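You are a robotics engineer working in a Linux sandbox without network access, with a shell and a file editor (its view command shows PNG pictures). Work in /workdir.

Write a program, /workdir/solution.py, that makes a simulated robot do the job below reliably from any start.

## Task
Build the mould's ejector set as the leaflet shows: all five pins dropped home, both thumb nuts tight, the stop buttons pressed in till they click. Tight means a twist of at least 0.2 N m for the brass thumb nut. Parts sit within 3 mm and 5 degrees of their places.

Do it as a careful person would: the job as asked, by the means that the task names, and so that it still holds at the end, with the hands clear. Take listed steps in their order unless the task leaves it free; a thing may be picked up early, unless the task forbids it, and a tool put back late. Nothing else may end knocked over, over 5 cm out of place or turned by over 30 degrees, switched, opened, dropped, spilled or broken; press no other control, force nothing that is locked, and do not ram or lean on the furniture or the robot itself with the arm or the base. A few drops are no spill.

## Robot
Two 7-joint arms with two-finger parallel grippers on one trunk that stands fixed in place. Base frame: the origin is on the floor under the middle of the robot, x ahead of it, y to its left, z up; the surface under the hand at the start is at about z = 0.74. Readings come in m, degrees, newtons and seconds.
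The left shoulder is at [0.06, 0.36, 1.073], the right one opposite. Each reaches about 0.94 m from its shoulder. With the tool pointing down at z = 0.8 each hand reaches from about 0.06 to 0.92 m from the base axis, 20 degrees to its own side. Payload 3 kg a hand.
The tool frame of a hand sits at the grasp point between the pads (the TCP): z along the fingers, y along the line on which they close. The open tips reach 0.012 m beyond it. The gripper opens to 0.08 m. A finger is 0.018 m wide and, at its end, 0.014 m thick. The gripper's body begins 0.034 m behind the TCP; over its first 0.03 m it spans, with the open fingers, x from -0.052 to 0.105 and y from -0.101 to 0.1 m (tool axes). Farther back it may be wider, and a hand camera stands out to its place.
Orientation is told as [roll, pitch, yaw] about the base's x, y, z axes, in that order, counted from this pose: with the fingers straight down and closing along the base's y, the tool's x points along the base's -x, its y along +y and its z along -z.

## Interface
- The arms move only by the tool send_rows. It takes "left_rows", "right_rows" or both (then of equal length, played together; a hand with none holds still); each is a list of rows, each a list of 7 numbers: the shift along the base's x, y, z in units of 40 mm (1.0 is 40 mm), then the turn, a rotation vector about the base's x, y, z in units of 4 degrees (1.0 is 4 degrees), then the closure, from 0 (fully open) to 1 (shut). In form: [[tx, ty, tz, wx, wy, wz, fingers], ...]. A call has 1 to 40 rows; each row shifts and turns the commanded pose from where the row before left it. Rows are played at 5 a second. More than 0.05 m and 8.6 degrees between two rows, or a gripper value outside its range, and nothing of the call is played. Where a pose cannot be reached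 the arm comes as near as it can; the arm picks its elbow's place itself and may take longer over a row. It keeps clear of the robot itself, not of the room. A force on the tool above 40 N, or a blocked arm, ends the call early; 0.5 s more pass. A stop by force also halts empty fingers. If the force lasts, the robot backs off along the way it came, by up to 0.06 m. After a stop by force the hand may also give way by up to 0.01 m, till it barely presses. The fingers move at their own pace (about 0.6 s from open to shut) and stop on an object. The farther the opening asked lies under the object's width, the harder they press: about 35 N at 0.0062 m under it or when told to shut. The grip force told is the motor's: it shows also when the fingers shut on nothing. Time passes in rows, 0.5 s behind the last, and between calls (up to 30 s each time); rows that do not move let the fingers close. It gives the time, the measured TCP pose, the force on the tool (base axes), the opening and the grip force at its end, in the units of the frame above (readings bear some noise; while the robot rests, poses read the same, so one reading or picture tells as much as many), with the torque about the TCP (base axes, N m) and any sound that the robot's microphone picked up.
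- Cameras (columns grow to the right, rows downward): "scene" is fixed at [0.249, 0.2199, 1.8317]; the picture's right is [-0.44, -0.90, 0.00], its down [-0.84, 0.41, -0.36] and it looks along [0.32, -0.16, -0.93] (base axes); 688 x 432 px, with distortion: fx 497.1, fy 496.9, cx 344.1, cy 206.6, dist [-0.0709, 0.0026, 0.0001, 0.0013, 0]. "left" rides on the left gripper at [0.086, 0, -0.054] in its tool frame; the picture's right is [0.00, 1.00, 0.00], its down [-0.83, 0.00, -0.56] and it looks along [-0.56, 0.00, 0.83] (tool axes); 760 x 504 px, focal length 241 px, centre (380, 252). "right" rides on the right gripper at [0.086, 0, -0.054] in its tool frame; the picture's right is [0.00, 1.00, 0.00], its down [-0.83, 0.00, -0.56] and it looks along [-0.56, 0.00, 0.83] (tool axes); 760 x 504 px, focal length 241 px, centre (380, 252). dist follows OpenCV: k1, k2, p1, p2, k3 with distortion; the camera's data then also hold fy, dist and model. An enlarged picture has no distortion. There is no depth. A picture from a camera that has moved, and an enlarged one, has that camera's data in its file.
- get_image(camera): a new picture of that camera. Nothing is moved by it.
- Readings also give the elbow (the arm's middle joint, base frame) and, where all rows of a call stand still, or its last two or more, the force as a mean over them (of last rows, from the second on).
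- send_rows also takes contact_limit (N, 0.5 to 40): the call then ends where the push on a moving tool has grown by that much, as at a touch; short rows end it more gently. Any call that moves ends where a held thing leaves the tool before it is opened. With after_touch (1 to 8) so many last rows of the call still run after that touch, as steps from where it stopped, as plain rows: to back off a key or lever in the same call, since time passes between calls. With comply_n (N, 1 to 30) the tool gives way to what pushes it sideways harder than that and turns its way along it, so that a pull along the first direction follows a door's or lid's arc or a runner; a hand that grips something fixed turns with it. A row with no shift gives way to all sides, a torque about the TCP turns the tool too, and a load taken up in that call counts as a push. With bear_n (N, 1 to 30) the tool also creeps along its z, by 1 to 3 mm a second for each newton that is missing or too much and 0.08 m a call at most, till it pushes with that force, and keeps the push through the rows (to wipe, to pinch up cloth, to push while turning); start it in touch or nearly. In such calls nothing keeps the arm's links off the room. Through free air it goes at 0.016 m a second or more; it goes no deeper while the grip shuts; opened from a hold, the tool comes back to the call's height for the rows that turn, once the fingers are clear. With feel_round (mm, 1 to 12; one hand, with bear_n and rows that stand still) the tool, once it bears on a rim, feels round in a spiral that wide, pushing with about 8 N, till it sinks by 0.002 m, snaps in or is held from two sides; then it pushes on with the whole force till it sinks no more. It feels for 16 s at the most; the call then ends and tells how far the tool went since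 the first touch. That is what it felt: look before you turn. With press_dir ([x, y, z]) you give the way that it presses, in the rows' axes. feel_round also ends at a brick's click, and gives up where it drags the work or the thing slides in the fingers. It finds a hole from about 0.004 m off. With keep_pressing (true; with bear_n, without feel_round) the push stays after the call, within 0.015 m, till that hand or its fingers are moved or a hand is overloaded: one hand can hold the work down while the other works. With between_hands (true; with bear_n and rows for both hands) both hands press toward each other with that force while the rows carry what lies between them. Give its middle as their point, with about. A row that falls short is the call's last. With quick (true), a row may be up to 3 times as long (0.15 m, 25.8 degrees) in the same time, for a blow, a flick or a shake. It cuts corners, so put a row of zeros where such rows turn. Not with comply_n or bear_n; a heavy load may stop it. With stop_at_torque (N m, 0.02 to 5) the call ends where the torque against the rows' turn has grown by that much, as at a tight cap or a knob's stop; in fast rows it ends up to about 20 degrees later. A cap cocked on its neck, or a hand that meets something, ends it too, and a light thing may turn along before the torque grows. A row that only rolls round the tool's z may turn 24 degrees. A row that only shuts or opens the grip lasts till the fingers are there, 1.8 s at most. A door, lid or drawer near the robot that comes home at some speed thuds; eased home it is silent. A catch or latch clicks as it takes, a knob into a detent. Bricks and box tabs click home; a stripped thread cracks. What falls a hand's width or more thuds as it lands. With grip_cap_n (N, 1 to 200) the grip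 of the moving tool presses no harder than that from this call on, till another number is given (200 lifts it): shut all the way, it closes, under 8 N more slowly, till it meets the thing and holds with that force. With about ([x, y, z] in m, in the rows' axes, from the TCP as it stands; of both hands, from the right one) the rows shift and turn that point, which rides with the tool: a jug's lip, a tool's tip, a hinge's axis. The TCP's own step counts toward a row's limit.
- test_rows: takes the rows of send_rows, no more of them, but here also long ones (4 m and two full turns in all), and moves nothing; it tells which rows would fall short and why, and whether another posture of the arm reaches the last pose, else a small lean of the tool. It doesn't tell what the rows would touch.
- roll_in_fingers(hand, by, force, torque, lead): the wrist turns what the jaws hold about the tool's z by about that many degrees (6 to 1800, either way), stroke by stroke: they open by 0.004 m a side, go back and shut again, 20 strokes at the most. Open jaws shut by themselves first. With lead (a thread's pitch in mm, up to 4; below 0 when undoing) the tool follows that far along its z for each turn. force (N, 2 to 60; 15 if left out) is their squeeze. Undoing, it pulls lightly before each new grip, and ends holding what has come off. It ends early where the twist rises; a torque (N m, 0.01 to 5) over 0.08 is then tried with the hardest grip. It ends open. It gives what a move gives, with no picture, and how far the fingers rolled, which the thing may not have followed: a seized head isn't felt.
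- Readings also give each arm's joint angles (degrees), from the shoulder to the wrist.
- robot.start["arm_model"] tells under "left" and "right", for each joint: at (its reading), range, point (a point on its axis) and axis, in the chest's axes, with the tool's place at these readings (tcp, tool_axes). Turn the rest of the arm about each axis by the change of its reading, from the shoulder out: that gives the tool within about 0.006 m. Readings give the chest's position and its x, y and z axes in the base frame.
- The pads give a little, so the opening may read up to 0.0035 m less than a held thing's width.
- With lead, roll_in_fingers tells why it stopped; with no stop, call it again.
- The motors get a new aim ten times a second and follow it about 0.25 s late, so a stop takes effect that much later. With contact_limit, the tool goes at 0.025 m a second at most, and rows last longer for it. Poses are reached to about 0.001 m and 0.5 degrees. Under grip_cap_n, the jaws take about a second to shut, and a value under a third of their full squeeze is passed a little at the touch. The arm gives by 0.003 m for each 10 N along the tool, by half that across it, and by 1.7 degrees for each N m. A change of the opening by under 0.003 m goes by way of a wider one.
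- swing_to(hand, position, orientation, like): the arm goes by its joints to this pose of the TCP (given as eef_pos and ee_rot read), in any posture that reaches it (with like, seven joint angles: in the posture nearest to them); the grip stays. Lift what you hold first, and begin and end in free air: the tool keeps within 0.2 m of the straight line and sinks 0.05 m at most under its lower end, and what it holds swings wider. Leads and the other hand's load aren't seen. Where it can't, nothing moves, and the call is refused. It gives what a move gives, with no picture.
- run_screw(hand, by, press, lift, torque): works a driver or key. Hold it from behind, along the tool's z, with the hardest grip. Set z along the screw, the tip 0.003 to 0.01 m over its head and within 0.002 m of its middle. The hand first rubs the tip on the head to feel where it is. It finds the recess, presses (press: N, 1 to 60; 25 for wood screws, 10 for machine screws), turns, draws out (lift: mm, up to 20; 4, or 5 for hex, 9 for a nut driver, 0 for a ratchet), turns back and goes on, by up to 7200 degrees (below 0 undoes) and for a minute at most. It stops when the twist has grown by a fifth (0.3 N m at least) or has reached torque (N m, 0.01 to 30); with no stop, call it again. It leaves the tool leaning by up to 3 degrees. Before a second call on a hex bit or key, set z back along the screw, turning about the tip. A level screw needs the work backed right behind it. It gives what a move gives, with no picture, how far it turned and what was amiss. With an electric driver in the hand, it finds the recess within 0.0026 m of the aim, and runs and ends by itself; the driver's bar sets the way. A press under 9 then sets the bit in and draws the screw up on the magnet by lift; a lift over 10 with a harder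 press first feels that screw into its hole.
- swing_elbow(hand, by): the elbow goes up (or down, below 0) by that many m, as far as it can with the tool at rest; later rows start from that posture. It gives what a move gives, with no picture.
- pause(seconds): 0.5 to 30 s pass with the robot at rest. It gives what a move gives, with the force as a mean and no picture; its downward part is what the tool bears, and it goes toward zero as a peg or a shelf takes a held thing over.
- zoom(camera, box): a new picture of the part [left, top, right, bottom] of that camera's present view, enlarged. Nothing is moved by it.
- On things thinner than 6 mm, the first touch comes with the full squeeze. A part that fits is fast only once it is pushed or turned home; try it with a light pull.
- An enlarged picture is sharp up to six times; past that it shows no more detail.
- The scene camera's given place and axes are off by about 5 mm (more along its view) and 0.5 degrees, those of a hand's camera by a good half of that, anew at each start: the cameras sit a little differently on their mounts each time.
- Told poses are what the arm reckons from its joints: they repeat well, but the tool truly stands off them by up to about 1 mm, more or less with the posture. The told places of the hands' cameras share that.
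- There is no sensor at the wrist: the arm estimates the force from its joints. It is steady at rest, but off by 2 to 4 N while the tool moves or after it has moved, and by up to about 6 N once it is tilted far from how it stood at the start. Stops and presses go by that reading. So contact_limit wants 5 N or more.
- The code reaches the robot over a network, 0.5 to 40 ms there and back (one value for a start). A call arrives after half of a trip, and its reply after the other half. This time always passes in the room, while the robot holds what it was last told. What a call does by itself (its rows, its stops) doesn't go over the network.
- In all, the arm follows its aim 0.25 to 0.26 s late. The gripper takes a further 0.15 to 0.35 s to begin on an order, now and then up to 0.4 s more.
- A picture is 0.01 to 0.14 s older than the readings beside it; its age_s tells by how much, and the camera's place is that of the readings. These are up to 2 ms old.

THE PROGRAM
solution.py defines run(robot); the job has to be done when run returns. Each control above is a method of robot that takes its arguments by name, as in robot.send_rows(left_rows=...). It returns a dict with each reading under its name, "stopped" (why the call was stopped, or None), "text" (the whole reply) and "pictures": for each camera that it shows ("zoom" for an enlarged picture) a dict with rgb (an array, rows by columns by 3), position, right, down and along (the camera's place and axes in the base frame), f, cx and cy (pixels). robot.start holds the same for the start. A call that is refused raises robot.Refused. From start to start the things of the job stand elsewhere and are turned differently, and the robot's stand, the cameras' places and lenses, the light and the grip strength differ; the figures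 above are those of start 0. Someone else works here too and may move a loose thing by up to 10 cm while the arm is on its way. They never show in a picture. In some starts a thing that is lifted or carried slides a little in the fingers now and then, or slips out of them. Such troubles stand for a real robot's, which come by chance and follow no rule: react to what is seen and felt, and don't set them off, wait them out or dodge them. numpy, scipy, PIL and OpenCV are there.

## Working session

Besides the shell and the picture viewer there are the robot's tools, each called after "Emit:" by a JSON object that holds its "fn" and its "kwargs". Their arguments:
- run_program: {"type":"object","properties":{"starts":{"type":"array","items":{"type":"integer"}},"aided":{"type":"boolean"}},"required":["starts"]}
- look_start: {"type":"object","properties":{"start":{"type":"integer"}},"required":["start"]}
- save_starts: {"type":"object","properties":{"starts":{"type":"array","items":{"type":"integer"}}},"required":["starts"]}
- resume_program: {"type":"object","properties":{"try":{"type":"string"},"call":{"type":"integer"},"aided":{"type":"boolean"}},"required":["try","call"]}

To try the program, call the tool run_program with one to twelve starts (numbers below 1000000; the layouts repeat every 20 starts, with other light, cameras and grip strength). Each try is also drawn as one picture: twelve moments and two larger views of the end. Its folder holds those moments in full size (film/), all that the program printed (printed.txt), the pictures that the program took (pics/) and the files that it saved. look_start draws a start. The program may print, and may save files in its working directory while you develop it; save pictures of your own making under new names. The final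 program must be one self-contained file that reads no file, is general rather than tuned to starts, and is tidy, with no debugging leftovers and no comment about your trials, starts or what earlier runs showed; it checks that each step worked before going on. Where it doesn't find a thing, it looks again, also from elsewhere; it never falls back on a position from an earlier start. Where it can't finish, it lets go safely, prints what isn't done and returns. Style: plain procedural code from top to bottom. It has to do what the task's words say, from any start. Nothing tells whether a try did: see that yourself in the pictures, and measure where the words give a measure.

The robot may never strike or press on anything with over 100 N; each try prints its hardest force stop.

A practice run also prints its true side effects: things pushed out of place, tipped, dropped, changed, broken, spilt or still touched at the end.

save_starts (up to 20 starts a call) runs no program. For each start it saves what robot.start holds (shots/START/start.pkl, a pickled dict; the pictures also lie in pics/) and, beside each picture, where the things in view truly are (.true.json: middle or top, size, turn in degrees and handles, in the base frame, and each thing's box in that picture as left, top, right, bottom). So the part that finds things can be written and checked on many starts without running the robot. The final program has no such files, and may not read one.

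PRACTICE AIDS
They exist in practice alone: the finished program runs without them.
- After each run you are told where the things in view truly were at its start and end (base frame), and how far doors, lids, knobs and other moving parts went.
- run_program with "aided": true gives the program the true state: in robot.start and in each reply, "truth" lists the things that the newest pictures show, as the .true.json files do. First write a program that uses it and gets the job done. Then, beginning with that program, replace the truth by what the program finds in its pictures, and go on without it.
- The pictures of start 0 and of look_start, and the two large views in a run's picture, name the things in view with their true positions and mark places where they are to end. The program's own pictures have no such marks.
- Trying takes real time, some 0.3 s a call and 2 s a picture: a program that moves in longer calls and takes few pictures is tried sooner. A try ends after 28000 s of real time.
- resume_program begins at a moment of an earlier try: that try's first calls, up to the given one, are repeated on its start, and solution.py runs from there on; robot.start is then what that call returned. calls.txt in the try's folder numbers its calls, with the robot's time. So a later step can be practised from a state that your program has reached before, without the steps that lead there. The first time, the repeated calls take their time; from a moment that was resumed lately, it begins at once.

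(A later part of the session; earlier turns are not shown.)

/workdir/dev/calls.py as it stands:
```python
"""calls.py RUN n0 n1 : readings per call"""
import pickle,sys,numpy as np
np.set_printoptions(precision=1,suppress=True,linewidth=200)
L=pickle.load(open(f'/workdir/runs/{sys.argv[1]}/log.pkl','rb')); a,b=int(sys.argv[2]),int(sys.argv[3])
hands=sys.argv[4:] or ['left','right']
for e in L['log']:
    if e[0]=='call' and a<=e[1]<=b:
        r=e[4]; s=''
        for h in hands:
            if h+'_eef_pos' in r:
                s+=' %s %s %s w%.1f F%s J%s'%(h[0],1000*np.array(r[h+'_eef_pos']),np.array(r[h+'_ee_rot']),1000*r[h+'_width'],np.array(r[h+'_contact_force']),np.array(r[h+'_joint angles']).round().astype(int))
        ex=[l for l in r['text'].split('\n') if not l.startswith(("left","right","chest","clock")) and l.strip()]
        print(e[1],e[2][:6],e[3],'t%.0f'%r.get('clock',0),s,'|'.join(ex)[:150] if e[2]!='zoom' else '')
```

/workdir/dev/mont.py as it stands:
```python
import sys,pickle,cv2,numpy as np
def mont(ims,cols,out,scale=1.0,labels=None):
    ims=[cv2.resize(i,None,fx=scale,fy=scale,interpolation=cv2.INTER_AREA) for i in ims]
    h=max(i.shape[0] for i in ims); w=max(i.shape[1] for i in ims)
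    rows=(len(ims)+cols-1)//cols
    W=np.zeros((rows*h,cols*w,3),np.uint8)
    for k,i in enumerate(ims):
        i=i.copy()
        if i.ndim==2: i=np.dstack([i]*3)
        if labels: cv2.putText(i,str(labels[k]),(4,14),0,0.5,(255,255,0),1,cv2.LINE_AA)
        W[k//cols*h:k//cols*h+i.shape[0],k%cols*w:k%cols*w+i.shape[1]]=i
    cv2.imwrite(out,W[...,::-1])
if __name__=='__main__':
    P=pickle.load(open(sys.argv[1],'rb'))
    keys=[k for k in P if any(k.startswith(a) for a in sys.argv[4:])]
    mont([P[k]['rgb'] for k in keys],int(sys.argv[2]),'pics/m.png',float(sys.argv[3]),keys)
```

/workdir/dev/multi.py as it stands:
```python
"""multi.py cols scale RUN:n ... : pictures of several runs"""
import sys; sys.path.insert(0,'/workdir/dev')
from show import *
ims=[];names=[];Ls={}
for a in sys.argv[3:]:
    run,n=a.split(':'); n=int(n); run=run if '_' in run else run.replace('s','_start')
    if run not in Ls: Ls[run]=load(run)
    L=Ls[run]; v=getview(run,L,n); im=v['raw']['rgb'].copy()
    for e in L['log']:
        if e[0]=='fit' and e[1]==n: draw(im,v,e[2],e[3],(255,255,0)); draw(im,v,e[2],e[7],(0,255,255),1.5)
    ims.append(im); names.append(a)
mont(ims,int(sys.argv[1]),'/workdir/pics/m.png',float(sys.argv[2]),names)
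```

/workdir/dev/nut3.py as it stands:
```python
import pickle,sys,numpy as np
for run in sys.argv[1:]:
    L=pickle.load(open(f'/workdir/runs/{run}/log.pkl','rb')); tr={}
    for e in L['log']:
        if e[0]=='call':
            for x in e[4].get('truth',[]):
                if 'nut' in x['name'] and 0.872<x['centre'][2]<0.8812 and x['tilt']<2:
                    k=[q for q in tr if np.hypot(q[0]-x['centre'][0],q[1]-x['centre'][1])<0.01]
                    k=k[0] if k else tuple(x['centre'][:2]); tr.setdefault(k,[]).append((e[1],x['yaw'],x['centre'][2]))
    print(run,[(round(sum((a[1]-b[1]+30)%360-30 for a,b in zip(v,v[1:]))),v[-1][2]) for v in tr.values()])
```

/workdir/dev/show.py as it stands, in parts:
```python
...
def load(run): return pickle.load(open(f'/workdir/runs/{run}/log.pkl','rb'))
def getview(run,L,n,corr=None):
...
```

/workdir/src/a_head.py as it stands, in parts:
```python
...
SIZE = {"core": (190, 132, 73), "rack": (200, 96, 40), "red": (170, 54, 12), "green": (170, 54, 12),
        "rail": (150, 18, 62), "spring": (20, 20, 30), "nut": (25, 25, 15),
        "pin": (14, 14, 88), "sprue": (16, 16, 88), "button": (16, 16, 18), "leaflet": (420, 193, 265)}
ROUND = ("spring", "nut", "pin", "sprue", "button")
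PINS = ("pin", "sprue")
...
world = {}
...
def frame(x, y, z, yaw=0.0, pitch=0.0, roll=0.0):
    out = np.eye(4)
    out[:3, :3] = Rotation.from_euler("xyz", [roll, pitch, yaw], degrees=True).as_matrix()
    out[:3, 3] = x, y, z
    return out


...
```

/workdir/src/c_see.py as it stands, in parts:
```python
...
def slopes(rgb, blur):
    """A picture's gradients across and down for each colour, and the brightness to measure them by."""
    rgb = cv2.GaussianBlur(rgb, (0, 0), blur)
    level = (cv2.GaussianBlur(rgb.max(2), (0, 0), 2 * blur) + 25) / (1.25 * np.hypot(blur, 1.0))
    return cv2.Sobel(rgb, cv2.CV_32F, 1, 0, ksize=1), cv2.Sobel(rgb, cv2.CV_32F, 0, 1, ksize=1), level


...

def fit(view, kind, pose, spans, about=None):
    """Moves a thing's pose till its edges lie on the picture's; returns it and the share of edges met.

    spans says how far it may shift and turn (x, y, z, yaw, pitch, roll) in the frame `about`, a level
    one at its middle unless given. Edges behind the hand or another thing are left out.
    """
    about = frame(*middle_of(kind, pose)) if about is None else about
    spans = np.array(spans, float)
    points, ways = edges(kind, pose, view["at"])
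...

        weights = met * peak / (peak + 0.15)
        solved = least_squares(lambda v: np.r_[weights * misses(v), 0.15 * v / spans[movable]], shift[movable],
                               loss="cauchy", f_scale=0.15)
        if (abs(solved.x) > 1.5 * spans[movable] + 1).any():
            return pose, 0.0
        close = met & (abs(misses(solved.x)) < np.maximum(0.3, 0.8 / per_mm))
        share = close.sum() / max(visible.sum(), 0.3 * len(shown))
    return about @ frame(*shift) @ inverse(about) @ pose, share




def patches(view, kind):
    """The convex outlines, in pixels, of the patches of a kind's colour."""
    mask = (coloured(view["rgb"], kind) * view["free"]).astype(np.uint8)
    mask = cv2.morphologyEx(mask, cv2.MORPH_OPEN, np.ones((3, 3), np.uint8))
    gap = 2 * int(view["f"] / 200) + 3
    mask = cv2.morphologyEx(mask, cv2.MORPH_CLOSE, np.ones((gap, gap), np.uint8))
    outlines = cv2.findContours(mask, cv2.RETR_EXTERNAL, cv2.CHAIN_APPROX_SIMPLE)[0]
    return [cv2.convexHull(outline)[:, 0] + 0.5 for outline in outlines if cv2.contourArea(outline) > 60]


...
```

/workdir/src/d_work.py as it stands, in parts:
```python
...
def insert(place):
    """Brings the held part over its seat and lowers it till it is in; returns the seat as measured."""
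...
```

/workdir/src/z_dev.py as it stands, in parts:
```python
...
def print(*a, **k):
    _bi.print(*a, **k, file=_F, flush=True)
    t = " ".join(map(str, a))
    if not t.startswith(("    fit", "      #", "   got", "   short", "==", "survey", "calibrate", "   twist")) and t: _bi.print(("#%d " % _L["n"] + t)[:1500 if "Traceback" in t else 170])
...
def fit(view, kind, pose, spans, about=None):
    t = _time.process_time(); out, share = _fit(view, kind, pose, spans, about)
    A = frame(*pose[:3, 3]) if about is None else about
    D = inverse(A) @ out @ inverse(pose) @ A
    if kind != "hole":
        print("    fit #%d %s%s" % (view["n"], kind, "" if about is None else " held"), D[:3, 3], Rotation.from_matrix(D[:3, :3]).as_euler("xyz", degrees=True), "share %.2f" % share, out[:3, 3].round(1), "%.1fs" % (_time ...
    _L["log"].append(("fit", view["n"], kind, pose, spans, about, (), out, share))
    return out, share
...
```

```bash
cd /workdir; python3 dev/nut3.py $(ls runs | grep "^02[1-5]"); cat dev/x_nut.py; cat dev/nut2.py; for r in 014 015 016 018 020; do ls runs | grep ^$r; done; cat runs/020_start1/printed.txt | cut -c1-200 | head -70
```

```text
021_start10 [(2174, 0.874), (2188, 0.874)]
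021_start11 [(2183, 0.874), (2191, 0.874)]
021_start12 [(2191, 0.874)]
021_start13 []
021_start14 [(1741, 0.876)]
021_start15 [(2183, 0.874), (2186, 0.874)]
021_start4 []
021_start5 [(2181, 0.874), (2183, 0.874)]
021_start6 []
021_start7 []
021_start8 [(2188, 0.874), (2185, 0.874)]
021_start9 [(2180, 0.874), (2183, 0.874)]
022_start11 [(2185, 0.874), (2192, 0.874)]
022_start12 [(2186, 0.874), (2191, 0.874)]
022_start9 [(2196, 0.874), (2200, 0.874)]
023_start13 [(0, 0.878), (0, 0.88)]
023_start16 []
023_start17 []
023_start18 []
023_start4 []
023_start6 []
024_start22 [(2189, 0.874), (2191, 0.874)]
024_start23 [(2178, 0.874), (2179, 0.874)]
024_start24 [(2185, 0.874), (2187, 0.874)]
024_start26 [(2185, 0.874), (2188, 0.874)]
024_start27 [(2180, 0.874), (2182, 0.874)]
024_start32 [(2181, 0.874), (2185, 0.874)]
024_start33 []
024_start34 [(2189, 0.874), (2193, 0.874)]
024_start36 []
024_start37 [(2185, 0.874), (2188, 0.874)]
024_start38 [(2191, 0.874), (2193, 0.874)]
024_start39 [(2195, 0.874), (2198, 0.874)]
025_start22 []
025_start24 [(2184, 0.874), (2185, 0.874)]
025_start27 []
025_start34 [(2189, 0.874), (2193, 0.874)]
025_start39 [(2212, 0.874), (2199, 0.874)]

# ---- nut experiment
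STEPS = [s for s in STEPS if s[0] in ("spring", "red", "green", "nut")]
_X = {"k": 0, "tot": 0, "last": None}
def _nut(hand):
    r = world["reading"]
    t = [x for x in r.get("truth", []) if "nut" in x["name"] and np.hypot(*(np.array(x["centre"][:2]) - r[hand + "_eef_pos"][:2])) < 0.01]
    if not t: return None
    y = t[0]["yaw"]
    if _X["last"] is not None: _X["tot"] += (_X["last"] - y + 60) % 360 - 60
    _X["last"] = y
    return _X["tot"]
def _rep(tag, hand):
    r = world["reading"]; print("   twist", tag, "#%d" % _L["n"], "hand %.1f" % pose_now(hand)[3], "nut", _nut(hand), "T", r[hand + "_ft_torque"], "F", r[hand + "_contact_force"], "w %.1f g %.1f" % (opening_now(hand), r[hand + "_grip_force"]), r["stopped"] and r["stopped"][:60])
def tighten(hand, goal):
    robot = world["robot"]; world["held"] = None; _X["k"] += 1; _X["tot"] = 0; _X["last"] = None; _nut(hand)
    low, high = sweep(hand, apply(goal, (0, 0, 22)))
    def regrip():
        set_opening(hand, 36); twist(hand, high - pose_now(hand)[3], 23)
        start = np.array([*apply(goal, (0, 0, 16 + max(6 - _X["tot"] / 360, 0))), high, 0, 0])
        glide(hand, start, step=8); settle(hand, start, within=0.5); set_opening(hand, 0)
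    twist(hand, min(low - pose_now(hand)[3], -1), 12); _rep("first", hand)
    while _X["tot"] < 2110 and _L["n"] < 600:
        regrip(); twist(hand, max(low - high, _X["tot"] - 2120), 23); _rep("run", hand)
    if _X["k"] == 1:
        regrip()
        for i in range(4): world["reading"] = robot.pause(seconds=1); _rep("pause", hand)
        for i in range(4): stay(hand, 1); _rep("still", hand)
        for i in range(45):
            play(hand, [[0, 0, 0, 0, 0, -0.375, 1]] * 2); _rep("step", hand)
            if i % 3 == 2: world["reading"] = robot.pause(seconds=1); _rep("held", hand)
        for i in range(3):
            regrip(); _rep("regrip", hand); twist(hand, low - high, 23); _rep("slip", hand)
        regrip(); twist(hand, -100, 2); _rep("slowslip", hand)
        regrip(); twist(hand, -100, 10); set_opening(hand, 36); set_opening(hand, 0); _rep("regrip", hand)
        for i in range(20):
            play(hand, [[0, 0, 0, 0, 0, 0.375, 1]] * 2); _rep("undo", hand)
    else:
        for torque in (0.2, 0.25, 0.4):
            world["reading"] = robot.roll_in_fingers(hand=hand, by=240, force=15, torque=torque, lead=1.0); _rep("roll %s" % torque, hand)
        for i in range(2):
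            regrip(); twist(hand, low - high, 23); _rep("slip", hand)
import pickle,sys,numpy as np
wrap=lambda a:(a+180)%360-180
for run in sys.argv[1:]:
    L=pickle.load(open(f'/workdir/runs/{run}/log.pkl','rb')); prev=None; cur=None; rows=[]
    for e in L['log']:
        if e[0]=='call' and e[2]=='send_rows':
            r=e[4]
            if 'stop_at_torque' in e[3]:
                h='right' if abs(r['right_eef_pos'][2]-0.885)<0.01 else 'left'
                f=lambda r:[x for x in r.get('truth',[]) if 'nut' in x['name'] and np.hypot(*(np.array(x['centre'][:2])-r[h+'_eef_pos'][:2]))<0.01]
                a,b=f(prev),f(r)
                if a and b:
                    key=tuple(np.round(np.array(b[0]['centre'][:2])*50))
                    if cur is None or np.hypot(*(np.array(b[0]['centre'][:2])-cur))>0.02:
                        cur=np.array(b[0]['centre'][:2]); tot=0; last=a[0]['yaw']; print('\n',run,h,'grip',r[h+'_grip_force'],end=': ')
                    dh=(prev[h+'_ee_rot'][2]-r[h+'_ee_rot'][2]+3)%360-3
                    back=wrap(last-a[0]['yaw']); d=(a[0]['yaw']-b[0]['yaw']+20)%360-20; tot+=d+back; last=b[0]['yaw']
                    print('%s%d/%d%s%s'%('' if e[3]['stop_at_torque']==0.2 else 'S',d,dh,'!' if r['stopped'] else '','(%+d)'%back if abs(back)>1 else ''),end=' ')
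                    if r['stopped'] or d<100: print('[%d z%d]'%(tot,1000*b[0]['centre'][2]),end=' ')
            prev=r
014_start0
015_start0
016_start0
018_start0
020_start1
== nut (27, 0, 867.0)  #243 t=365
    fit #246 nut [-0.16 -0.92  0.  ] [0. 0. 0.] share 0.48 [ 503.8 -251.9  740. ] 0.1s
    fit #248 nut [1.82 1.01 0.  ] [0. 0. 0.] share 0.53 [ 505.6 -250.9  740. ] 0.1s
   got #253 right [ 505.1 -250.9  782.     0.2    0.     0.1] w 24.1
    fit #255 green [ 0.55  1.17 -0.4 ] [ 0.   0.  -0.1] share 0.79 [462.4  79.2 854.6] 0.3s
    fit #256 nut held [-2.82  0.38  2.24] [ 0.    1.73 -0.  ] share 0.93 [480.9  58.2 887.8] 0.0s
   short 0.5 True [-0.7, 0.2, 1.8]
   twist False True 305 [478.7  58.3 888.4 -42.3   0.1  -0.2] -0.04 [-0.09, -0.07, 0.0] [-5.4, 1.1, 3.6] 24.1 409.0
   twist False True 570 [479.2  57.9 886.8 -42.7  -0.3  -0.1] -0.14 [0.08, 0.16, 0.09] [-1.2, -0.5, 5.4] 23.5 423.6
   twist False True 834 [478.   58.7 886.7 -42.3   0.1   0.1] -0.13 [0.08, 0.33, -0.12] [-3.5, -1.0, 5.9] 23.5 437.5
   twist False True 1098 [478.4  58.9 885.6 -42.3   0.3   0. ] -0.06 [0.09, 0.0, -0.12] [-4.5, -2.4, 3.9] 23.8 448.1
   twist False True 1363 [478.5  58.7 885.1 -43.1  -0.2  -0.2] -0.07 [0.02, -0.02, -0.03] [-4.3, -2.0, 3.2] 24.1 460.4
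   twist False True 1628 [478.4  58.7 884.  -42.6  -0.1  -0.2] -0.14 [-0.21, 0.12, -0.15] [-4.6, -0.5, 1.8] 23.8 472.4
   twist False True 1892 [478.4  58.9 883.2 -42.6   0.   -0.2] -0.07 [0.15, 0.0, -0.14] [-5.0, -0.6, 1.5] 23.5 482.8
   twist False True 2157 [478.3  58.5 882.1 -42.3   0.    0. ] -0.09 [0.02, 0.02, -0.01] [-3.0, 1.2, 3.2] 23.8 493.1
      #336 send_rows stopped in row 3 (right hand): the torque grew by the amount asked; the commanded pose is now the measured one
   twist False False 2190 [479.8  57.9 882.7 188.2   0.    0. ] -0.01 [0.1, 0.01, -0.15] [-0.2, 0.3, 0.3] 23.8 503.6
      #342 send_rows stopped in row 13 (right hand): the torque grew by the amount asked; the commanded pose is now the measured one
   twist True False 2213 [480.   57.8 883.  198.9   0.    0. ] -0.07 [0.01, 0.04, -0.17] [-1.2, -0.1, 1.8] 23.5 513.0
== nut (-27, 0, 867.0)  #347 t=518
    fit #349 nut [-0.31  0.57  0.  ] [0. 0. 0.] share 0.47 [383.1 -97.5 740. ] 0.1s
    fit #351 nut [-0.36 -0.76  0.  ] [0. 0. 0.] share 0.45 [382.7 -98.3 740. ] 0.1s
   got #356 right [382.4 -98.8 781.  190.1  -0.1  -0.1] w 23.5
    fit #358 green [ 0.   -0.77 -0.45] [0. 0. 0.] share 0.84 [460.6  78.4 854.6] 0.2s
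    fit #359 nut held [-2.22  0.41  1.92] [0.   1.39 0.  ] share 0.97 [442.6 100.1 888.3] 0.0s
   short 0.3 True [-1.6, -0.6, 3.1]
   twist False True 480 [445.3  98.8 887.2 -37.3  -0.3   0.1] -0.05 [-0.05, 0.08, -0.06] [5.5, 1.6, 1.8] 23.5 559.1
   twist False True 745 [444.4  99.7 886.3 -37.3   0.    0.3] 0.07 [0.13, -0.12, -0.02] [2.1, 0.5, 1.7] 23.8 571.8
   twist False True 1009 [445.   99.4 885.3 -36.7  -0.1   0.3] -0.21 [0.01, -0.14, 0.0] [-0.3, -0.6, 2.6] 24.1 581.9
   twist False True 1274 [444.5  99.4 884.7 -37.7  -0.2   0.1] -0.1 [-0.08, 0.05, -0.01] [1.2, 2.7, 3.2] 23.8 592.9
   twist False True 1538 [444.2  99.7 884.2 -37.3  -0.2   0.1] -0.09 [0.07, -0.11, -0.11] [1.0, 0.3, 3.4] 23.8 606.8
   twist False True 1802 [444.7  99.4 882.9 -37.3  -0.2   0.1] -0.18 [-0.13, 0.28, -0.05] [3.3, 0.0, 0.8] 23.8 616.8
   twist False True 2067 [444.6  99.4 881.7 -37.5   0.1   0.1] -0.01 [0.11, -0.07, 0.02] [0.6, -3.2, 5.0] 23.8 626.9
      #428 send_rows stopped in row 7 (right hand): the torque grew by the amount asked; the commanded pose is now the measured one
   twist False False 2186 [444.2 100.2 882.5 108.2  -0.4  -0.1] -0.13 [0.21, 0.1, 0.1] [0.4, -0.9, 2.2] 23.8 638.2
      #435 send_rows stopped in row 9 (right hand): the torque grew by the amount asked; the commanded pose is now the measured one
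   twist True False 2202 [443.5  99.6 881.9 211.   -0.2   0. ] -0.05 [-0.14, 0.08, 0.01] [-0.5, 0.5, 0.8] 23.8 649.2
== button (73, -16.5, 858.0)  #440 t=654
    fit #442 rack [-1.38 -3.65  0.  ] [ 0.  0. -0.] share 1.00 [ 621.1 -176.3  740. ] 0.2s
    fit #442 rack [-0.  0.  0.] [ 0.  0. -0.] share 1.00 [ 621.1 -176.3  740. ] 0.2s
    fit #444 button [ 0.32 -1.36 -0.  ] [ 0.  0. -0.] share 0.50 [ 594.6 -180.8  771. ] 0.1s
   got #449 right [ 594.6 -180.8  820.1  168.6    0.     0.2] w 14.5
    fit #451 green [-0.92 -0.07  0.15] [ 0.    0.   -0.02] share 0.60 [460.5  79.6 855.1] 0.2s
    fit #452 button held [-2.18  0.35  1.99] [-0.    0.01  0.  ] share 0.84 [494.   14.3 876.7] 0.0s
      #454 send_rows heard: snap | stopped in row 5 (right hand): the force on the tool changed by as much as was asked; the commanded pose now lies on the row's line, as far along as the tool got
   short -0.0 True [0.9, -0.4, 0.8]
== button (-73, 16.5, 858.0)  #459 t=679
    fit #461 rack [-8.32  4.8   0.  ] [ 0.    0.   -0.01] share 1.00 [ 620.6 -176.1  740. ] 0.3s
    fit #461 rack [ 0. -0.  0.] [0. 0. 0.] share 1.00 [ 620.6 -176.1  740. ] 0.2s
    fit #463 button [-0.84 -0.51  0.  ] [0. 0. 0.] share 0.66 [ 593.4 -234.5  771. ] 0.1s
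   got #468 right [ 593.3 -234.6  819.5   58.4   -0.4    0.2] w 14.8
    fit #470 green [-1.06  0.8  -0.37] [ 0.    0.   -0.11] share 0.83 [461.1  80.2 854.6] 0.2s
    fit #471 button held [-2.    0.32  1.86] [ 0.    0.01 -0.  ] share 0.90 [428.4 147.8 876.6] 0.0s
      #476 send_rows heard: snap | stopped in row 6 (right hand): the force on the tool changed by as much as was asked; the commanded pose now lies on the row's line, as far along as the tool got
   short 0.5 True [0.1, -2.6, 0.3]
== rail (0, 55, 813.0)  #481 t=706
    fit #484 rail [-0.07 -0.18  0.  ] [0.   0.   0.04] share 0.77 [498.9 391.8 740. ] 0.2s
    fit #486 rail [ 0.17 -0.    0.  ] [ 0.    0.   -0.09] share 0.82 [498.7 391.7 740. ] 0.1s
   got #491 left [498.9 392.2 825.6  17.9   0.    0. ] w 18.0
    fit #493 core [-0.53 -0.53 -0.03] [ 0.    0.   -0.09] share 0.63 [460.4  79.  740. ] 0.3s
    fit #495 rail held [-0.08 -0.1  -0.06] [-0.03 -0.52  0.1 ] share 0.84 [503.1 113.8 838.4] 0.2s
   short 0.1 True [-0.6, 1.0, -3.2]
== rail (0, -55, 813.0)  #506 t=741
    fit #508 rail [-0.06  0.43  0.  ] [0.   0.   0.05] share 0.77 [703.4 475.6 740. ] 0.2s
    fit #510 rail [0.32 0.19 0.  ] [ 0.    0.   -0.08] share 0.84 [703.3 475.2 740. ] 0.1s
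   got #516 left [702.8 475.6 826.1  39.8  -0.1  -0.1] w 18.0
    fit #518 core [-0.48 -0.1  -0.04] [ 0.    0.   -0.11] share 0.27 [460.8  79.2 740. ] 0.4s
    fit #520 rail held [-0.03 -0.14  0.07] [-0.05 -0.48  0.07] share 0.84 [418.5  43.7 839.1] 0.2s
   short 0.0 True [0.2, 1.5, -2.4]
calls 533 cpu 10
```

```bash
cd /workdir; grep -l "twist pause" runs/*/detail.txt runs/*/printed.txt 2>/dev/null; f=$(grep -l "twist pause" runs/*/detail.txt | head -1); grep "twist\|roll_in" $f | cut -c1-170 | awk 'NR>8' | grep -v "twist step" | head -80
```

```text
runs/022_start11/detail.txt
runs/022_start12/detail.txt
runs/022_start9/detail.txt
   twist run #225 hand -14.4 nut 2120.0 T [-0.44, -0.07, -0.21] F [1.7, 0.1, 0.3] w 24.2 g 31.8 None
   twist pause #232 hand 49.7 nut 2120.0 T [-0.3, 0.1, -0.02] F [-0.6, 0.8, 0.9] w 24.2 g 31.6 None
   twist pause #233 hand 49.7 nut 2120.0 T [-0.29, 0.08, -0.02] F [-0.5, 0.9, 0.8] w 24.2 g 31.1 None
   twist pause #234 hand 49.8 nut 2120.0 T [-0.31, 0.09, -0.02] F [-0.5, 0.9, 0.9] w 24.2 g 30.1 None
   twist pause #235 hand 49.8 nut 2120.0 T [-0.3, 0.04, -0.02] F [-0.5, 0.9, 1.0] w 24.2 g 31.2 None
   twist still #236 hand 49.8 nut 2120.0 T [-0.3, 0.07, 0.0] F [-0.4, 0.9, 1.0] w 24.2 g 31.2 None
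   twist still #237 hand 49.8 nut 2120.0 T [-0.3, 0.07, -0.01] F [-0.4, 0.9, 0.9] w 24.2 g 31.2 None
   twist still #238 hand 49.8 nut 2120.0 T [-0.29, 0.08, 0.01] F [-0.2, 0.8, 1.0] w 24.2 g 31.0 None
   twist still #239 hand 49.8 nut 2120.0 T [-0.3, 0.05, -0.03] F [-0.3, 0.9, 0.9] w 24.2 g 31.1 None
   twist held #243 hand 40.8 nut 2129.0 T [-0.18, -0.16, -0.14] F [-1.3, 1.0, 0.2] w 24.2 g 30.9 None
   twist held #247 hand 31.9 nut 2138.0 T [-0.37, -0.28, 0.03] F [-2.1, 0.6, 0.2] w 24.2 g 30.7 None
   twist held #251 hand 22.9 nut 2147.0 T [-0.14, -0.03, -0.03] F [-1.4, 1.0, 0.7] w 24.2 g 31.2 None
   twist held #255 hand 13.9 nut 2156.0 T [-0.07, -0.11, -0.06] F [-1.5, -0.6, 0.2] w 24.2 g 30.9 None
   twist held #259 hand 4.7 nut 2165.0 T [-0.16, 0.16, 0.04] F [-0.5, -0.1, 0.5] w 24.2 g 31.2 None
   twist held #263 hand -4.1 nut 2174.0 T [-0.19, 0.04, -0.14] F [0.4, -0.3, 0.7] w 24.2 g 31.3 None
   twist held #267 hand -13.1 nut 2175.0 T [-0.2, 0.23, 0.15] F [1.5, -0.4, 0.6] w 24.2 g 31.0 None
   twist held #271 hand -22.1 nut 2175.0 T [-0.44, -0.04, -0.01] F [-0.6, 1.0, -0.2] w 23.7 g 31.0 None
   twist held #275 hand -31.3 nut 2178.0 T [-0.54, 0.08, 0.01] F [1.7, -1.7, 0.0] w 23.7 g 30.3 None
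   twist held #279 hand -40.0 nut 2182.0 T [-0.36, 0.16, -0.05] F [-1.1, -0.5, -0.2] w 23.9 g 30.6 None
   twist held #283 hand -49.2 nut 2183.0 T [-0.38, 0.24, -0.03] F [-0.1, 0.5, 0.6] w 24.2 g 30.8 None
   twist held #287 hand -58.3 nut 2183.0 T [-0.24, 0.19, -0.07] F [-0.5, 1.6, 1.2] w 23.7 g 30.6 None
   twist held #291 hand -67.0 nut 2183.0 T [-0.53, -0.08, 0.01] F [0.2, 2.3, 0.9] w 23.7 g 30.8 None
   twist held #295 hand -75.9 nut 2184.0 T [-0.41, 0.27, 0.03] F [1.2, 0.9, 0.3] w 24.2 g 30.8 None
   twist held #299 hand -84.9 nut 2185.0 T [-0.45, 0.1, 0.01] F [1.0, 1.0, -0.4] w 24.2 g 31.4 None
   twist regrip #305 hand 49.6 nut 2185.0 T [-0.38, -0.12, -0.13] F [-0.5, 0.8, 0.8] w 23.7 g 30.8 None
   twist slip #306 hand -214.7 nut 2186.0 T [-0.32, 0.02, -0.16] F [-1.0, -0.2, 0.7] w 23.7 g 31.0 None
   twist regrip #313 hand 49.8 nut 2185.0 T [-0.4, 0.1, 0.1] F [-0.4, 1.5, 0.4] w 23.7 g 30.7 None
   twist slip #314 hand -214.2 nut 2187.0 T [-0.22, 0.06, -0.25] F [-1.7, 1.3, 0.4] w 23.7 g 30.8 None
   twist regrip #320 hand 49.8 nut 2187.0 T [-0.41, -0.1, -0.06] F [-1.6, 1.9, -0.3] w 23.7 g 31.6 None
   twist slip #321 hand -214.7 nut 2188.0 T [-0.28, -0.02, -0.35] F [0.0, 0.3, -0.4] w 23.7 g 31.2 None
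   twist slowslip #330 hand -49.8 nut 2190.0 T [-0.15, 0.15, 0.11] F [0.6, 0.3, 0.3] w 23.9 g 30.4 None
   twist regrip #344 hand -50.0 nut 2190.0 T [-0.27, 0.03, 0.08] F [-0.3, 1.2, -0.1] w 23.9 g 31.0 None
   twist undo #345 hand -47.3 nut 2190.0 T [-0.4, 0.22, -0.05] F [0.6, 1.2, 0.3] w 23.7 g 30.9 None
   twist undo #346 hand -44.3 nut 2190.0 T [-0.3, 0.24, -0.08] F [0.6, 0.2, 0.7] w 23.7 g 31.1 None
   twist undo #347 hand -41.2 nut 2189.0 T [-0.26, 0.19, -0.11] F [0.1, 0.0, 0.5] w 23.7 g 31.2 None
   twist undo #348 hand -38.6 nut 2189.0 T [-0.33, 0.08, -0.37] F [-1.5, -0.9, -0.1] w 23.7 g 31.2 None
   twist undo #349 hand -35.8 nut 2189.0 T [-0.24, 0.07, -0.31] F [-2.5, -1.4, 0.2] w 23.7 g 30.9 None
   twist undo #350 hand -32.3 nut 2188.0 T [-0.24, -0.04, -0.34] F [-1.3, 0.4, 0.9] w 23.9 g 31.1 None
   twist undo #351 hand -29.5 nut 2188.0 T [-0.33, -0.08, -0.35] F [-2.3, -0.5, 0.4] w 24.2 g 31.6 None
   twist undo #352 hand -26.5 nut 2188.0 T [-0.35, 0.08, -0.3] F [-2.5, -0.4, 0.3] w 24.2 g 31.0 None
   twist undo #353 hand -23.4 nut 2187.0 T [-0.46, 0.01, -0.25] F [-1.9, -0.7, 0.5] w 24.2 g 30.9 None
   twist undo #354 hand -20.3 nut 2187.0 T [-0.29, 0.0, -0.27] F [-1.0, 0.6, 0.9] w 24.2 g 30.8 None
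   twist undo #355 hand -17.4 nut 2187.0 T [-0.47, -0.03, -0.23] F [-1.9, -0.5, 1.3] w 24.2 g 31.1 None
   twist undo #356 hand -14.2 nut 2187.0 T [-0.4, 0.05, -0.2] F [-0.7, 1.0, 1.2] w 23.7 g 31.1 None
   twist undo #357 hand -11.4 nut 2187.0 T [-0.53, 0.09, -0.19] F [-0.9, 1.0, 1.2] w 23.7 g 30.6 None
   twist undo #358 hand -8.3 nut 2187.0 T [-0.53, 0.03, -0.19] F [-1.5, -0.5, 0.8] w 23.7 g 31.2 None
   twist undo #359 hand -5.7 nut 2187.0 T [-0.38, 0.07, -0.32] F [-1.7, -1.1, 0.7] w 23.7 g 31.1 None
   twist undo #360 hand -2.5 nut 2186.0 T [-0.35, 0.17, -0.4] F [-1.4, -1.2, 0.8] w 23.7 g 31.1 None
   twist undo #361 hand 0.3 nut 2186.0 T [-0.54, 0.12, -0.42] F [-2.0, -1.0, 0.7] w 23.9 g 30.9 None
   twist undo #362 hand 3.5 nut 2185.0 T [-0.37, 0.18, -0.43] F [-1.1, 0.9, 0.6] w 24.2 g 31.2 None
   twist undo #363 hand 6.5 nut 2185.0 T [-0.58, 0.08, -0.25] F [-2.0, -0.5, 0.7] w 24.2 g 30.9 None
   twist undo #364 hand 9.8 nut 2185.0 T [-0.46, -0.06, -0.2] F [-1.3, -0.2, 1.1] w 24.2 g 31.3 None
   twist first #390 hand -57.3 nut 56.0 T [-0.23, 0.26, -0.02] F [-1.8, -2.7, 2.8] w 24.2 g 31.1 None
   twist run #399 hand -57.3 nut 321.0 T [-0.13, 0.14, -0.18] F [-4.4, -0.8, 2.7] w 24.2 g 30.8 None
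   twist run #408 hand -57.5 nut 579.0 T [-0.31, 0.03, -0.03] F [-5.5, -3.6, 2.1] w 23.7 g 30.9 None
   twist run #420 hand -57.5 nut 845.0 T [-0.27, 0.15, -0.12] F [-2.9, 0.4, 3.0] w 23.7 g 30.9 None
   twist run #427 hand -57.9 nut 1110.0 T [0.11, 0.09, -0.13] F [-5.3, -4.5, 2.3] w 23.9 g 31.0 None
   twist run #434 hand -58.1 nut 1375.0 T [0.01, 0.04, -0.11] F [-7.1, -3.2, 2.1] w 24.2 g 31.1 None
   twist run #446 hand -57.9 nut 1640.0 T [0.23, -0.03, -0.15] F [-5.7, -4.2, 3.0] w 24.2 g 31.1 None
   twist run #458 hand -57.5 nut 1899.0 T [-0.18, -0.09, -0.03] F [-3.4, -2.3, 0.7] w 23.7 g 31.6 None
   twist run #467 hand -14.6 nut 2122.0 T [-0.25, 0.08, -0.12] F [-2.9, 0.1, 1.7] w 23.7 g 31.2 None
      #468 roll_in_fingers fingers rolled: 41.0 | strokes: 2 | stopped: the twist at the wrist rose to the torque asked for
   twist roll 0.2 #468 hand -8.8 nut 2177.0 T [-0.16, 0.34, -0.07] F [2.3, -1.6, 1.5] w 38.0 g 0.0 the twist at the wrist rose to the torque asked for
      #469 roll_in_fingers fingers rolled: 240.0 | strokes: 3
   twist roll 0.25 #469 hand -68.6 nut 2179.0 T [-0.44, 0.13, -0.12] F [-0.1, 2.3, 0.5] w 38.0 g 0.1 None
      #470 roll_in_fingers fingers rolled: 240.0 | strokes: 3
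   twist roll 0.4 #470 hand 51.3 nut 2180.0 T [0.09, 0.0, -0.14] F [-0.4, -2.6, 0.0] w 38.0 g 0.0 None
   twist slip #479 hand -57.2 nut 2190.0 T [-0.17, 0.11, 0.08] F [-0.9, -5.6, 4.1] w 23.9 g 31.1 None
   twist slip #486 hand -57.5 nut 2192.0 T [-0.16, 0.3, 0.14] F [-1.1, -4.4, 3.3] w 23.9 g 31.1 None
```

```bash
cd /workdir; grep -B16 "rail is not where" runs/027_start25/detail.txt | head -9| cut -c1-200; python3 dev/multi.py 3 0.7 027s24:306 027s28:372 027s31:373 027s25:434 027s58:322 027s58:329; python3 dev/calls.py 027_start58 320 327 left | cut -c1-250
```

```text
== rail (0, -55, 813.0)  #429 t=618
    fit #431 rail [ 0.73 -0.56  0.  ] [0.   0.   0.31] share 0.91 [750.9 425.7 740. ] 0.2s
   got plan #431 rail left rest 0 [751. 426. 771.] cost 37 
    fit #434 rail [-0.15 -0.31  0.  ] [0.   0.   0.14] share 0.59 [750.7 425.4 740. ] 0.1s
    fit #434 refine rail None
    fit #434 rail [-0.54 -0.6   0.  ] [ 0.    0.   -0.25] share 0.59 [750.7 425.4 740. ] 0.1s
    fit #434 rail [-0.39 -1.9   0.  ] [0.   0.   1.76] share 0.41 [754.5 433.7 740. ] 0.1s
    fit #434 rail [-0.14  1.    0.  ] [ 0.    0.   -0.34] share 0.42 [760.7 447.4 740. ] 0.1s
    fit #434 rail [ 0.99 -0.38 -0.  ] [0.   0.   1.73] share 0.50 [765.4 458.1 740. ] 0.1s
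320 test_r {} t0  every row is in reach
321 send_r {} t463  l [ 345.9 -300.6  784.3] [  0.    0.3 -10.3] w41.8 F[0.6 1.6 0.7] J[ 45  57  28  81 -31  50  72] 
322 zoom {'camera': 'left', 'box': [302, 241, 458, 344]} t0  
323 send_r {} t464  l [ 345.2 -301.5  773.8] [-0.3 -0.2 -9.8] w41.8 F[0.4 1.4 0.6] J[ 45  58  28  81 -32  49  73] 
324 send_r {'contact_limit': 8} t465  l [ 345.9 -302.3  757.3] [  0.2  -0.1 -10.3] w41.8 F[-0.2  1.3  0.6] J[ 46  60  27  79 -32  49  72] 
325 send_r {} t467  l [ 345.9 -302.2  757.2] [  0.2  -0.1 -10.3] w0.0 F[ 0.   1.1 -0.3] J[ 46  60  27  79 -32  49  72] 
326 send_r {} t468  l [ 345.9 -302.2  757.2] [  0.2  -0.1 -10.3] w41.8 F[ 0.   1.2 -0.2] J[ 46  60  27  79 -32  49  72] 
327 send_r {} t469  l [ 346.4 -302.2  795.3] [  0.2  -0.1 -10.2] w41.8 F[ 1.6 -0.3 -0.2] J[ 44  56  30  81 -32  51  73] 
```

View /workdir/pics/m.png

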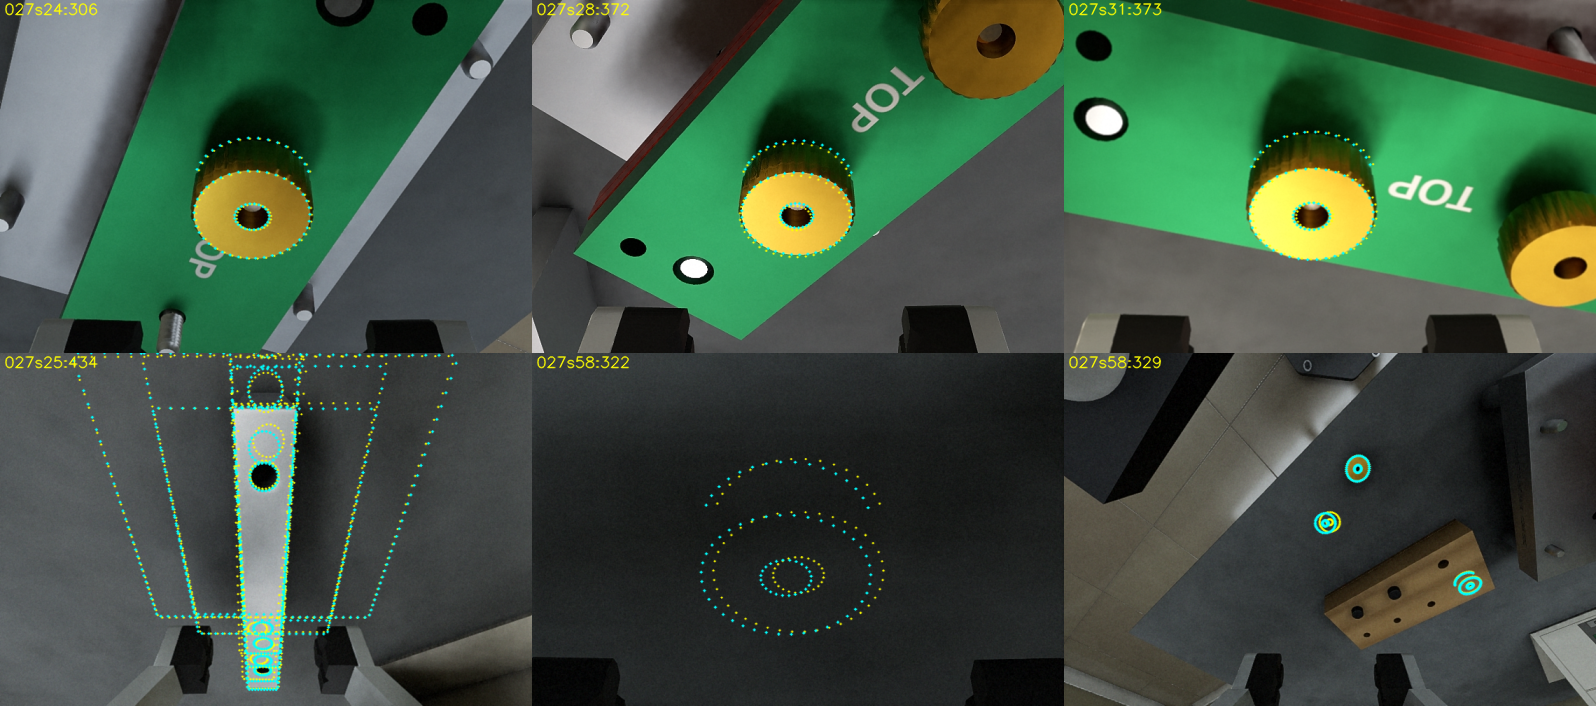

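```bash
cd /workdir; cat > dev/t8.py <<'E'
"""t8.py RUN...: share of true fits against fits on a wrong place"""
import sys; sys.path.insert(0,'/workdir/dev')
from show import *
import collections
res=collections.defaultdict(list); rng=np.random.default_rng(0)
for run in sys.argv[1:]:
    L=load(run); snaps=sorted(L['snap']); seen=set()
    for e in L['log']:
        if e[0]=='fit' and e[1]>snaps[0] and e[8]>0.45 and (e[1],e[2]) not in seen and e[2]!='rack':
            n,kind,pose,spans,about=e[1:6]; seen.add((n,kind))
            world.update(L['snap'][max(k for k in snaps if k<n)])
            v=getview(run,L,n)
            tag=kind+(' held' if about is not None else ' aim' if spans[2]==1.2 else ' seat' if pose[2,3]>800 or (kind in PINS and pose[2,3]>760) else '')
            sp=[min(s,1) for s in spans]
            t=fit(v,kind,e[7],sp,about)[1]
            f=np.nan
            if ' ' not in tag:
                a=rng.uniform(0,6.3); d=16 if kind in ROUND else 25
                wrong=frame(d*np.cos(a),d*np.sin(a),0)@e[7]
                world['things']={k:[] for k in SIZE}; world['built']=[]
                f=fit(v,kind,wrong,(3,3,0,0 if kind in ROUND else 2,0,0))[1]
            res[tag].append((t,f,run,n))
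for k,v in sorted(res.items()):
    t=np.array([x[0] for x in v]); f=np.array([x[1] for x in v])
    print('%-12s n=%3d true'%(k,len(v)),np.percentile(t,[0,5,25,50]),' false',np.percentile(f,[50,75,95,100]),v[t.argmin()][2:],v[np.nan_to_num(f).argmax()][2:])
E
time python3 dev/t8.py $(ls runs | grep ^027)
```

```text
button       n= 48 true [0.61 0.62 0.64 0.65]  false [0.   0.14 0.22 0.25] ('027_start28', 402) ('027_start28', 399)
button seat  n= 24 true [0.55 0.58 0.65 0.68]  false [nan nan nan nan] ('027_start33', 375) ('027_start19', 401)
core aim     n= 51 true [0.51 0.59 0.68 0.74]  false [nan nan nan nan] ('027_start28', 428) ('027_start19', 40)
green        n= 29 true [0.6  0.66 0.8  0.89]  false [0.1  0.12 0.29 0.48] ('027_start29', 193) ('027_start58', 229)
green aim    n= 48 true [0.43 0.62 0.76 0.82]  false [nan nan nan nan] ('027_start31', 306) ('027_start19', 233)
green held   n= 12 true [0.89 0.9  0.94 0.97]  false [nan nan nan nan] ('027_start19', 208) ('027_start19', 208)
green seat   n= 12 true [0.61 0.63 0.72 0.78]  false [nan nan nan nan] ('027_start21', 252) ('027_start19', 218)
nut          n= 52 true [0.5  0.55 0.75 0.82]  false [0.25 0.3  0.44 0.5 ] ('027_start58', 322) ('027_start58', 322)
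nut seat     n= 24 true [0.66 0.73 0.79 0.82]  false [nan nan nan nan] ('027_start25', 300) ('027_start19', 296)
pin          n= 96 true [0.54 0.58 0.64 0.69]  false [0.14 0.2  0.28 0.47] ('027_start33', 113) ('027_start33', 113)
pin seat     n= 48 true [0.62 0.68 0.78 0.9 ]  false [nan nan nan nan] ('027_start30', 150) ('027_start19', 111)
rail         n= 57 true [0.59 0.75 0.86 0.92]  false [0.25 0.31 0.47 0.49] ('027_start25', 434) ('027_start24', 425)
rail held    n= 26 true [0.84 0.85 0.87 0.91]  false [nan nan nan nan] ('027_start20', 437) ('027_start19', 438)
rail seat    n= 24 true [0.67 0.74 0.78 0.82]  false [nan nan nan nan] ('027_start25', 464) ('027_start19', 448)
red          n= 24 true [0.77 0.78 0.83 0.87]  false [0.11 0.15 0.23 0.26] ('027_start20', 72) ('027_start20', 72)
red aim      n= 72 true [0.36 0.42 0.72 0.82]  false [nan nan nan nan] ('027_start33', 194) ('027_start19', 101)
red held     n= 12 true [0.92 0.92 0.95 0.96]  false [nan nan nan nan] ('027_start58', 112) ('027_start19', 78)
red seat     n= 12 true [0.72 0.76 0.87 0.89]  false [nan nan nan nan] ('027_start25', 98) ('027_start19', 88)
sprue        n= 24 true [0.54 0.6  0.69 0.73]  false [0.17 0.25 0.32 0.35] ('027_start28', 180) ('027_start24', 184)
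sprue seat   n= 12 true [0.6  0.6  0.6  0.68]  false [nan nan nan nan] ('027_start19', 193) ('027_start19', 193)
real	1m20.725s
user	1m16.289s
sys	0m4.808s
```

```bash
cd /workdir; cat > dev/pts.py <<'E'
"""pts.py cols scale RUN:n ...: which edge points of the first fit were met (green), missed (red) or hidden (blue)"""
import sys; sys.path.insert(0,'/workdir/dev')
import show
from show import *
src=open('/workdir/src/c_see.py').read(); src=src[src.index('def fit(view'):src.index('def patches(')]
src=src.replace("    return about @ frame(*shift)","    DBG.update(close=close,visible=visible,met=met,pixels=pixels,targets=targets,peak=peak)\n    return about @ frame(*shift)")
show.DBG=DBG={}; exec(src,show.__dict__)
ims=[];names=[]
for a in sys.argv[3:]:
    run,n=a.split(':'); n=int(n); run=run.replace('s','_start'); L=load(run)
    world.update(L['snap'][max(k for k in L['snap'] if k<n)]); v=getview(run,L,n); im=v['raw']['rgb'].copy()
    e=[e for e in L['log'] if e[0]=='fit' and e[1]==n and e[2]!='rack'][0]
    out,share=show.fit(v,e[2],e[3],e[4],e[5])
    for q,c,m,vis in zip(DBG['pixels'],DBG['close'],DBG['met'],DBG['visible']):
        cv2.circle(im,(int((q[0]-.5)*8),int((q[1]-.5)*8)),12,(0,255,0) if c else (255,255,0) if m else (255,0,255) if vis else (0,0,255),-1,cv2.LINE_AA,3)
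    g=slopes(v['rgb'],0.9); noise=np.median(np.linalg.norm(g[0],axis=2)/g[2])
    print(a,e[2],'share %.2f'%share,'noise %.3f'%noise,'peaks close',np.percentile(DBG['peak'][DBG['close']],[10,50,90]),'f',v['f'])
    ims.append(im); names.append(a)
mont(ims,int(sys.argv[1]),'/workdir/pics/m.png',float(sys.argv[2]),names)
E
python3 dev/pts.py 3 0.7 027s33:194 027s31:306 027s25:434 027s58:322 027s33:113 027s28:428; grep -h "red \[" runs/027_*/detail.txt | grep " 84[0-9]\.[0-9]*\]" | awk '{for(i=1;i<=NF;i++) if($i=="share") print $(i+1), $2}' | sort | head -12 | tr '\n' ';'
```

```text
027s33:194 red share 0.37 noise 0.022 peaks close [0.55 0.76 0.89] f 424.0
027s31:306 green share 0.42 noise 0.015 peaks close [0.72 0.86 1.85] f 726.8
027s25:434 rail share 0.59 noise 0.035 peaks close [1.1  2.18 2.53] f 369.2
027s58:322 nut share 0.53 noise 0.057 peaks close [0.11 0.14 0.21] f 1174.1
027s33:113 pin share 0.54 noise 0.019 peaks close [0.2  0.4  1.17] f 316.9
027s28:428 core share 0.56 noise 0.039 peaks close [0.48 0.67 2.31] f 451.5
0.48 #194;0.63 #217;0.66 #182;0.66 #201;0.67 #194;0.67 #221;0.68 #208;0.68 #244;0.69 #195;0.69 #221;0.70 #197;0.70 #208;
```

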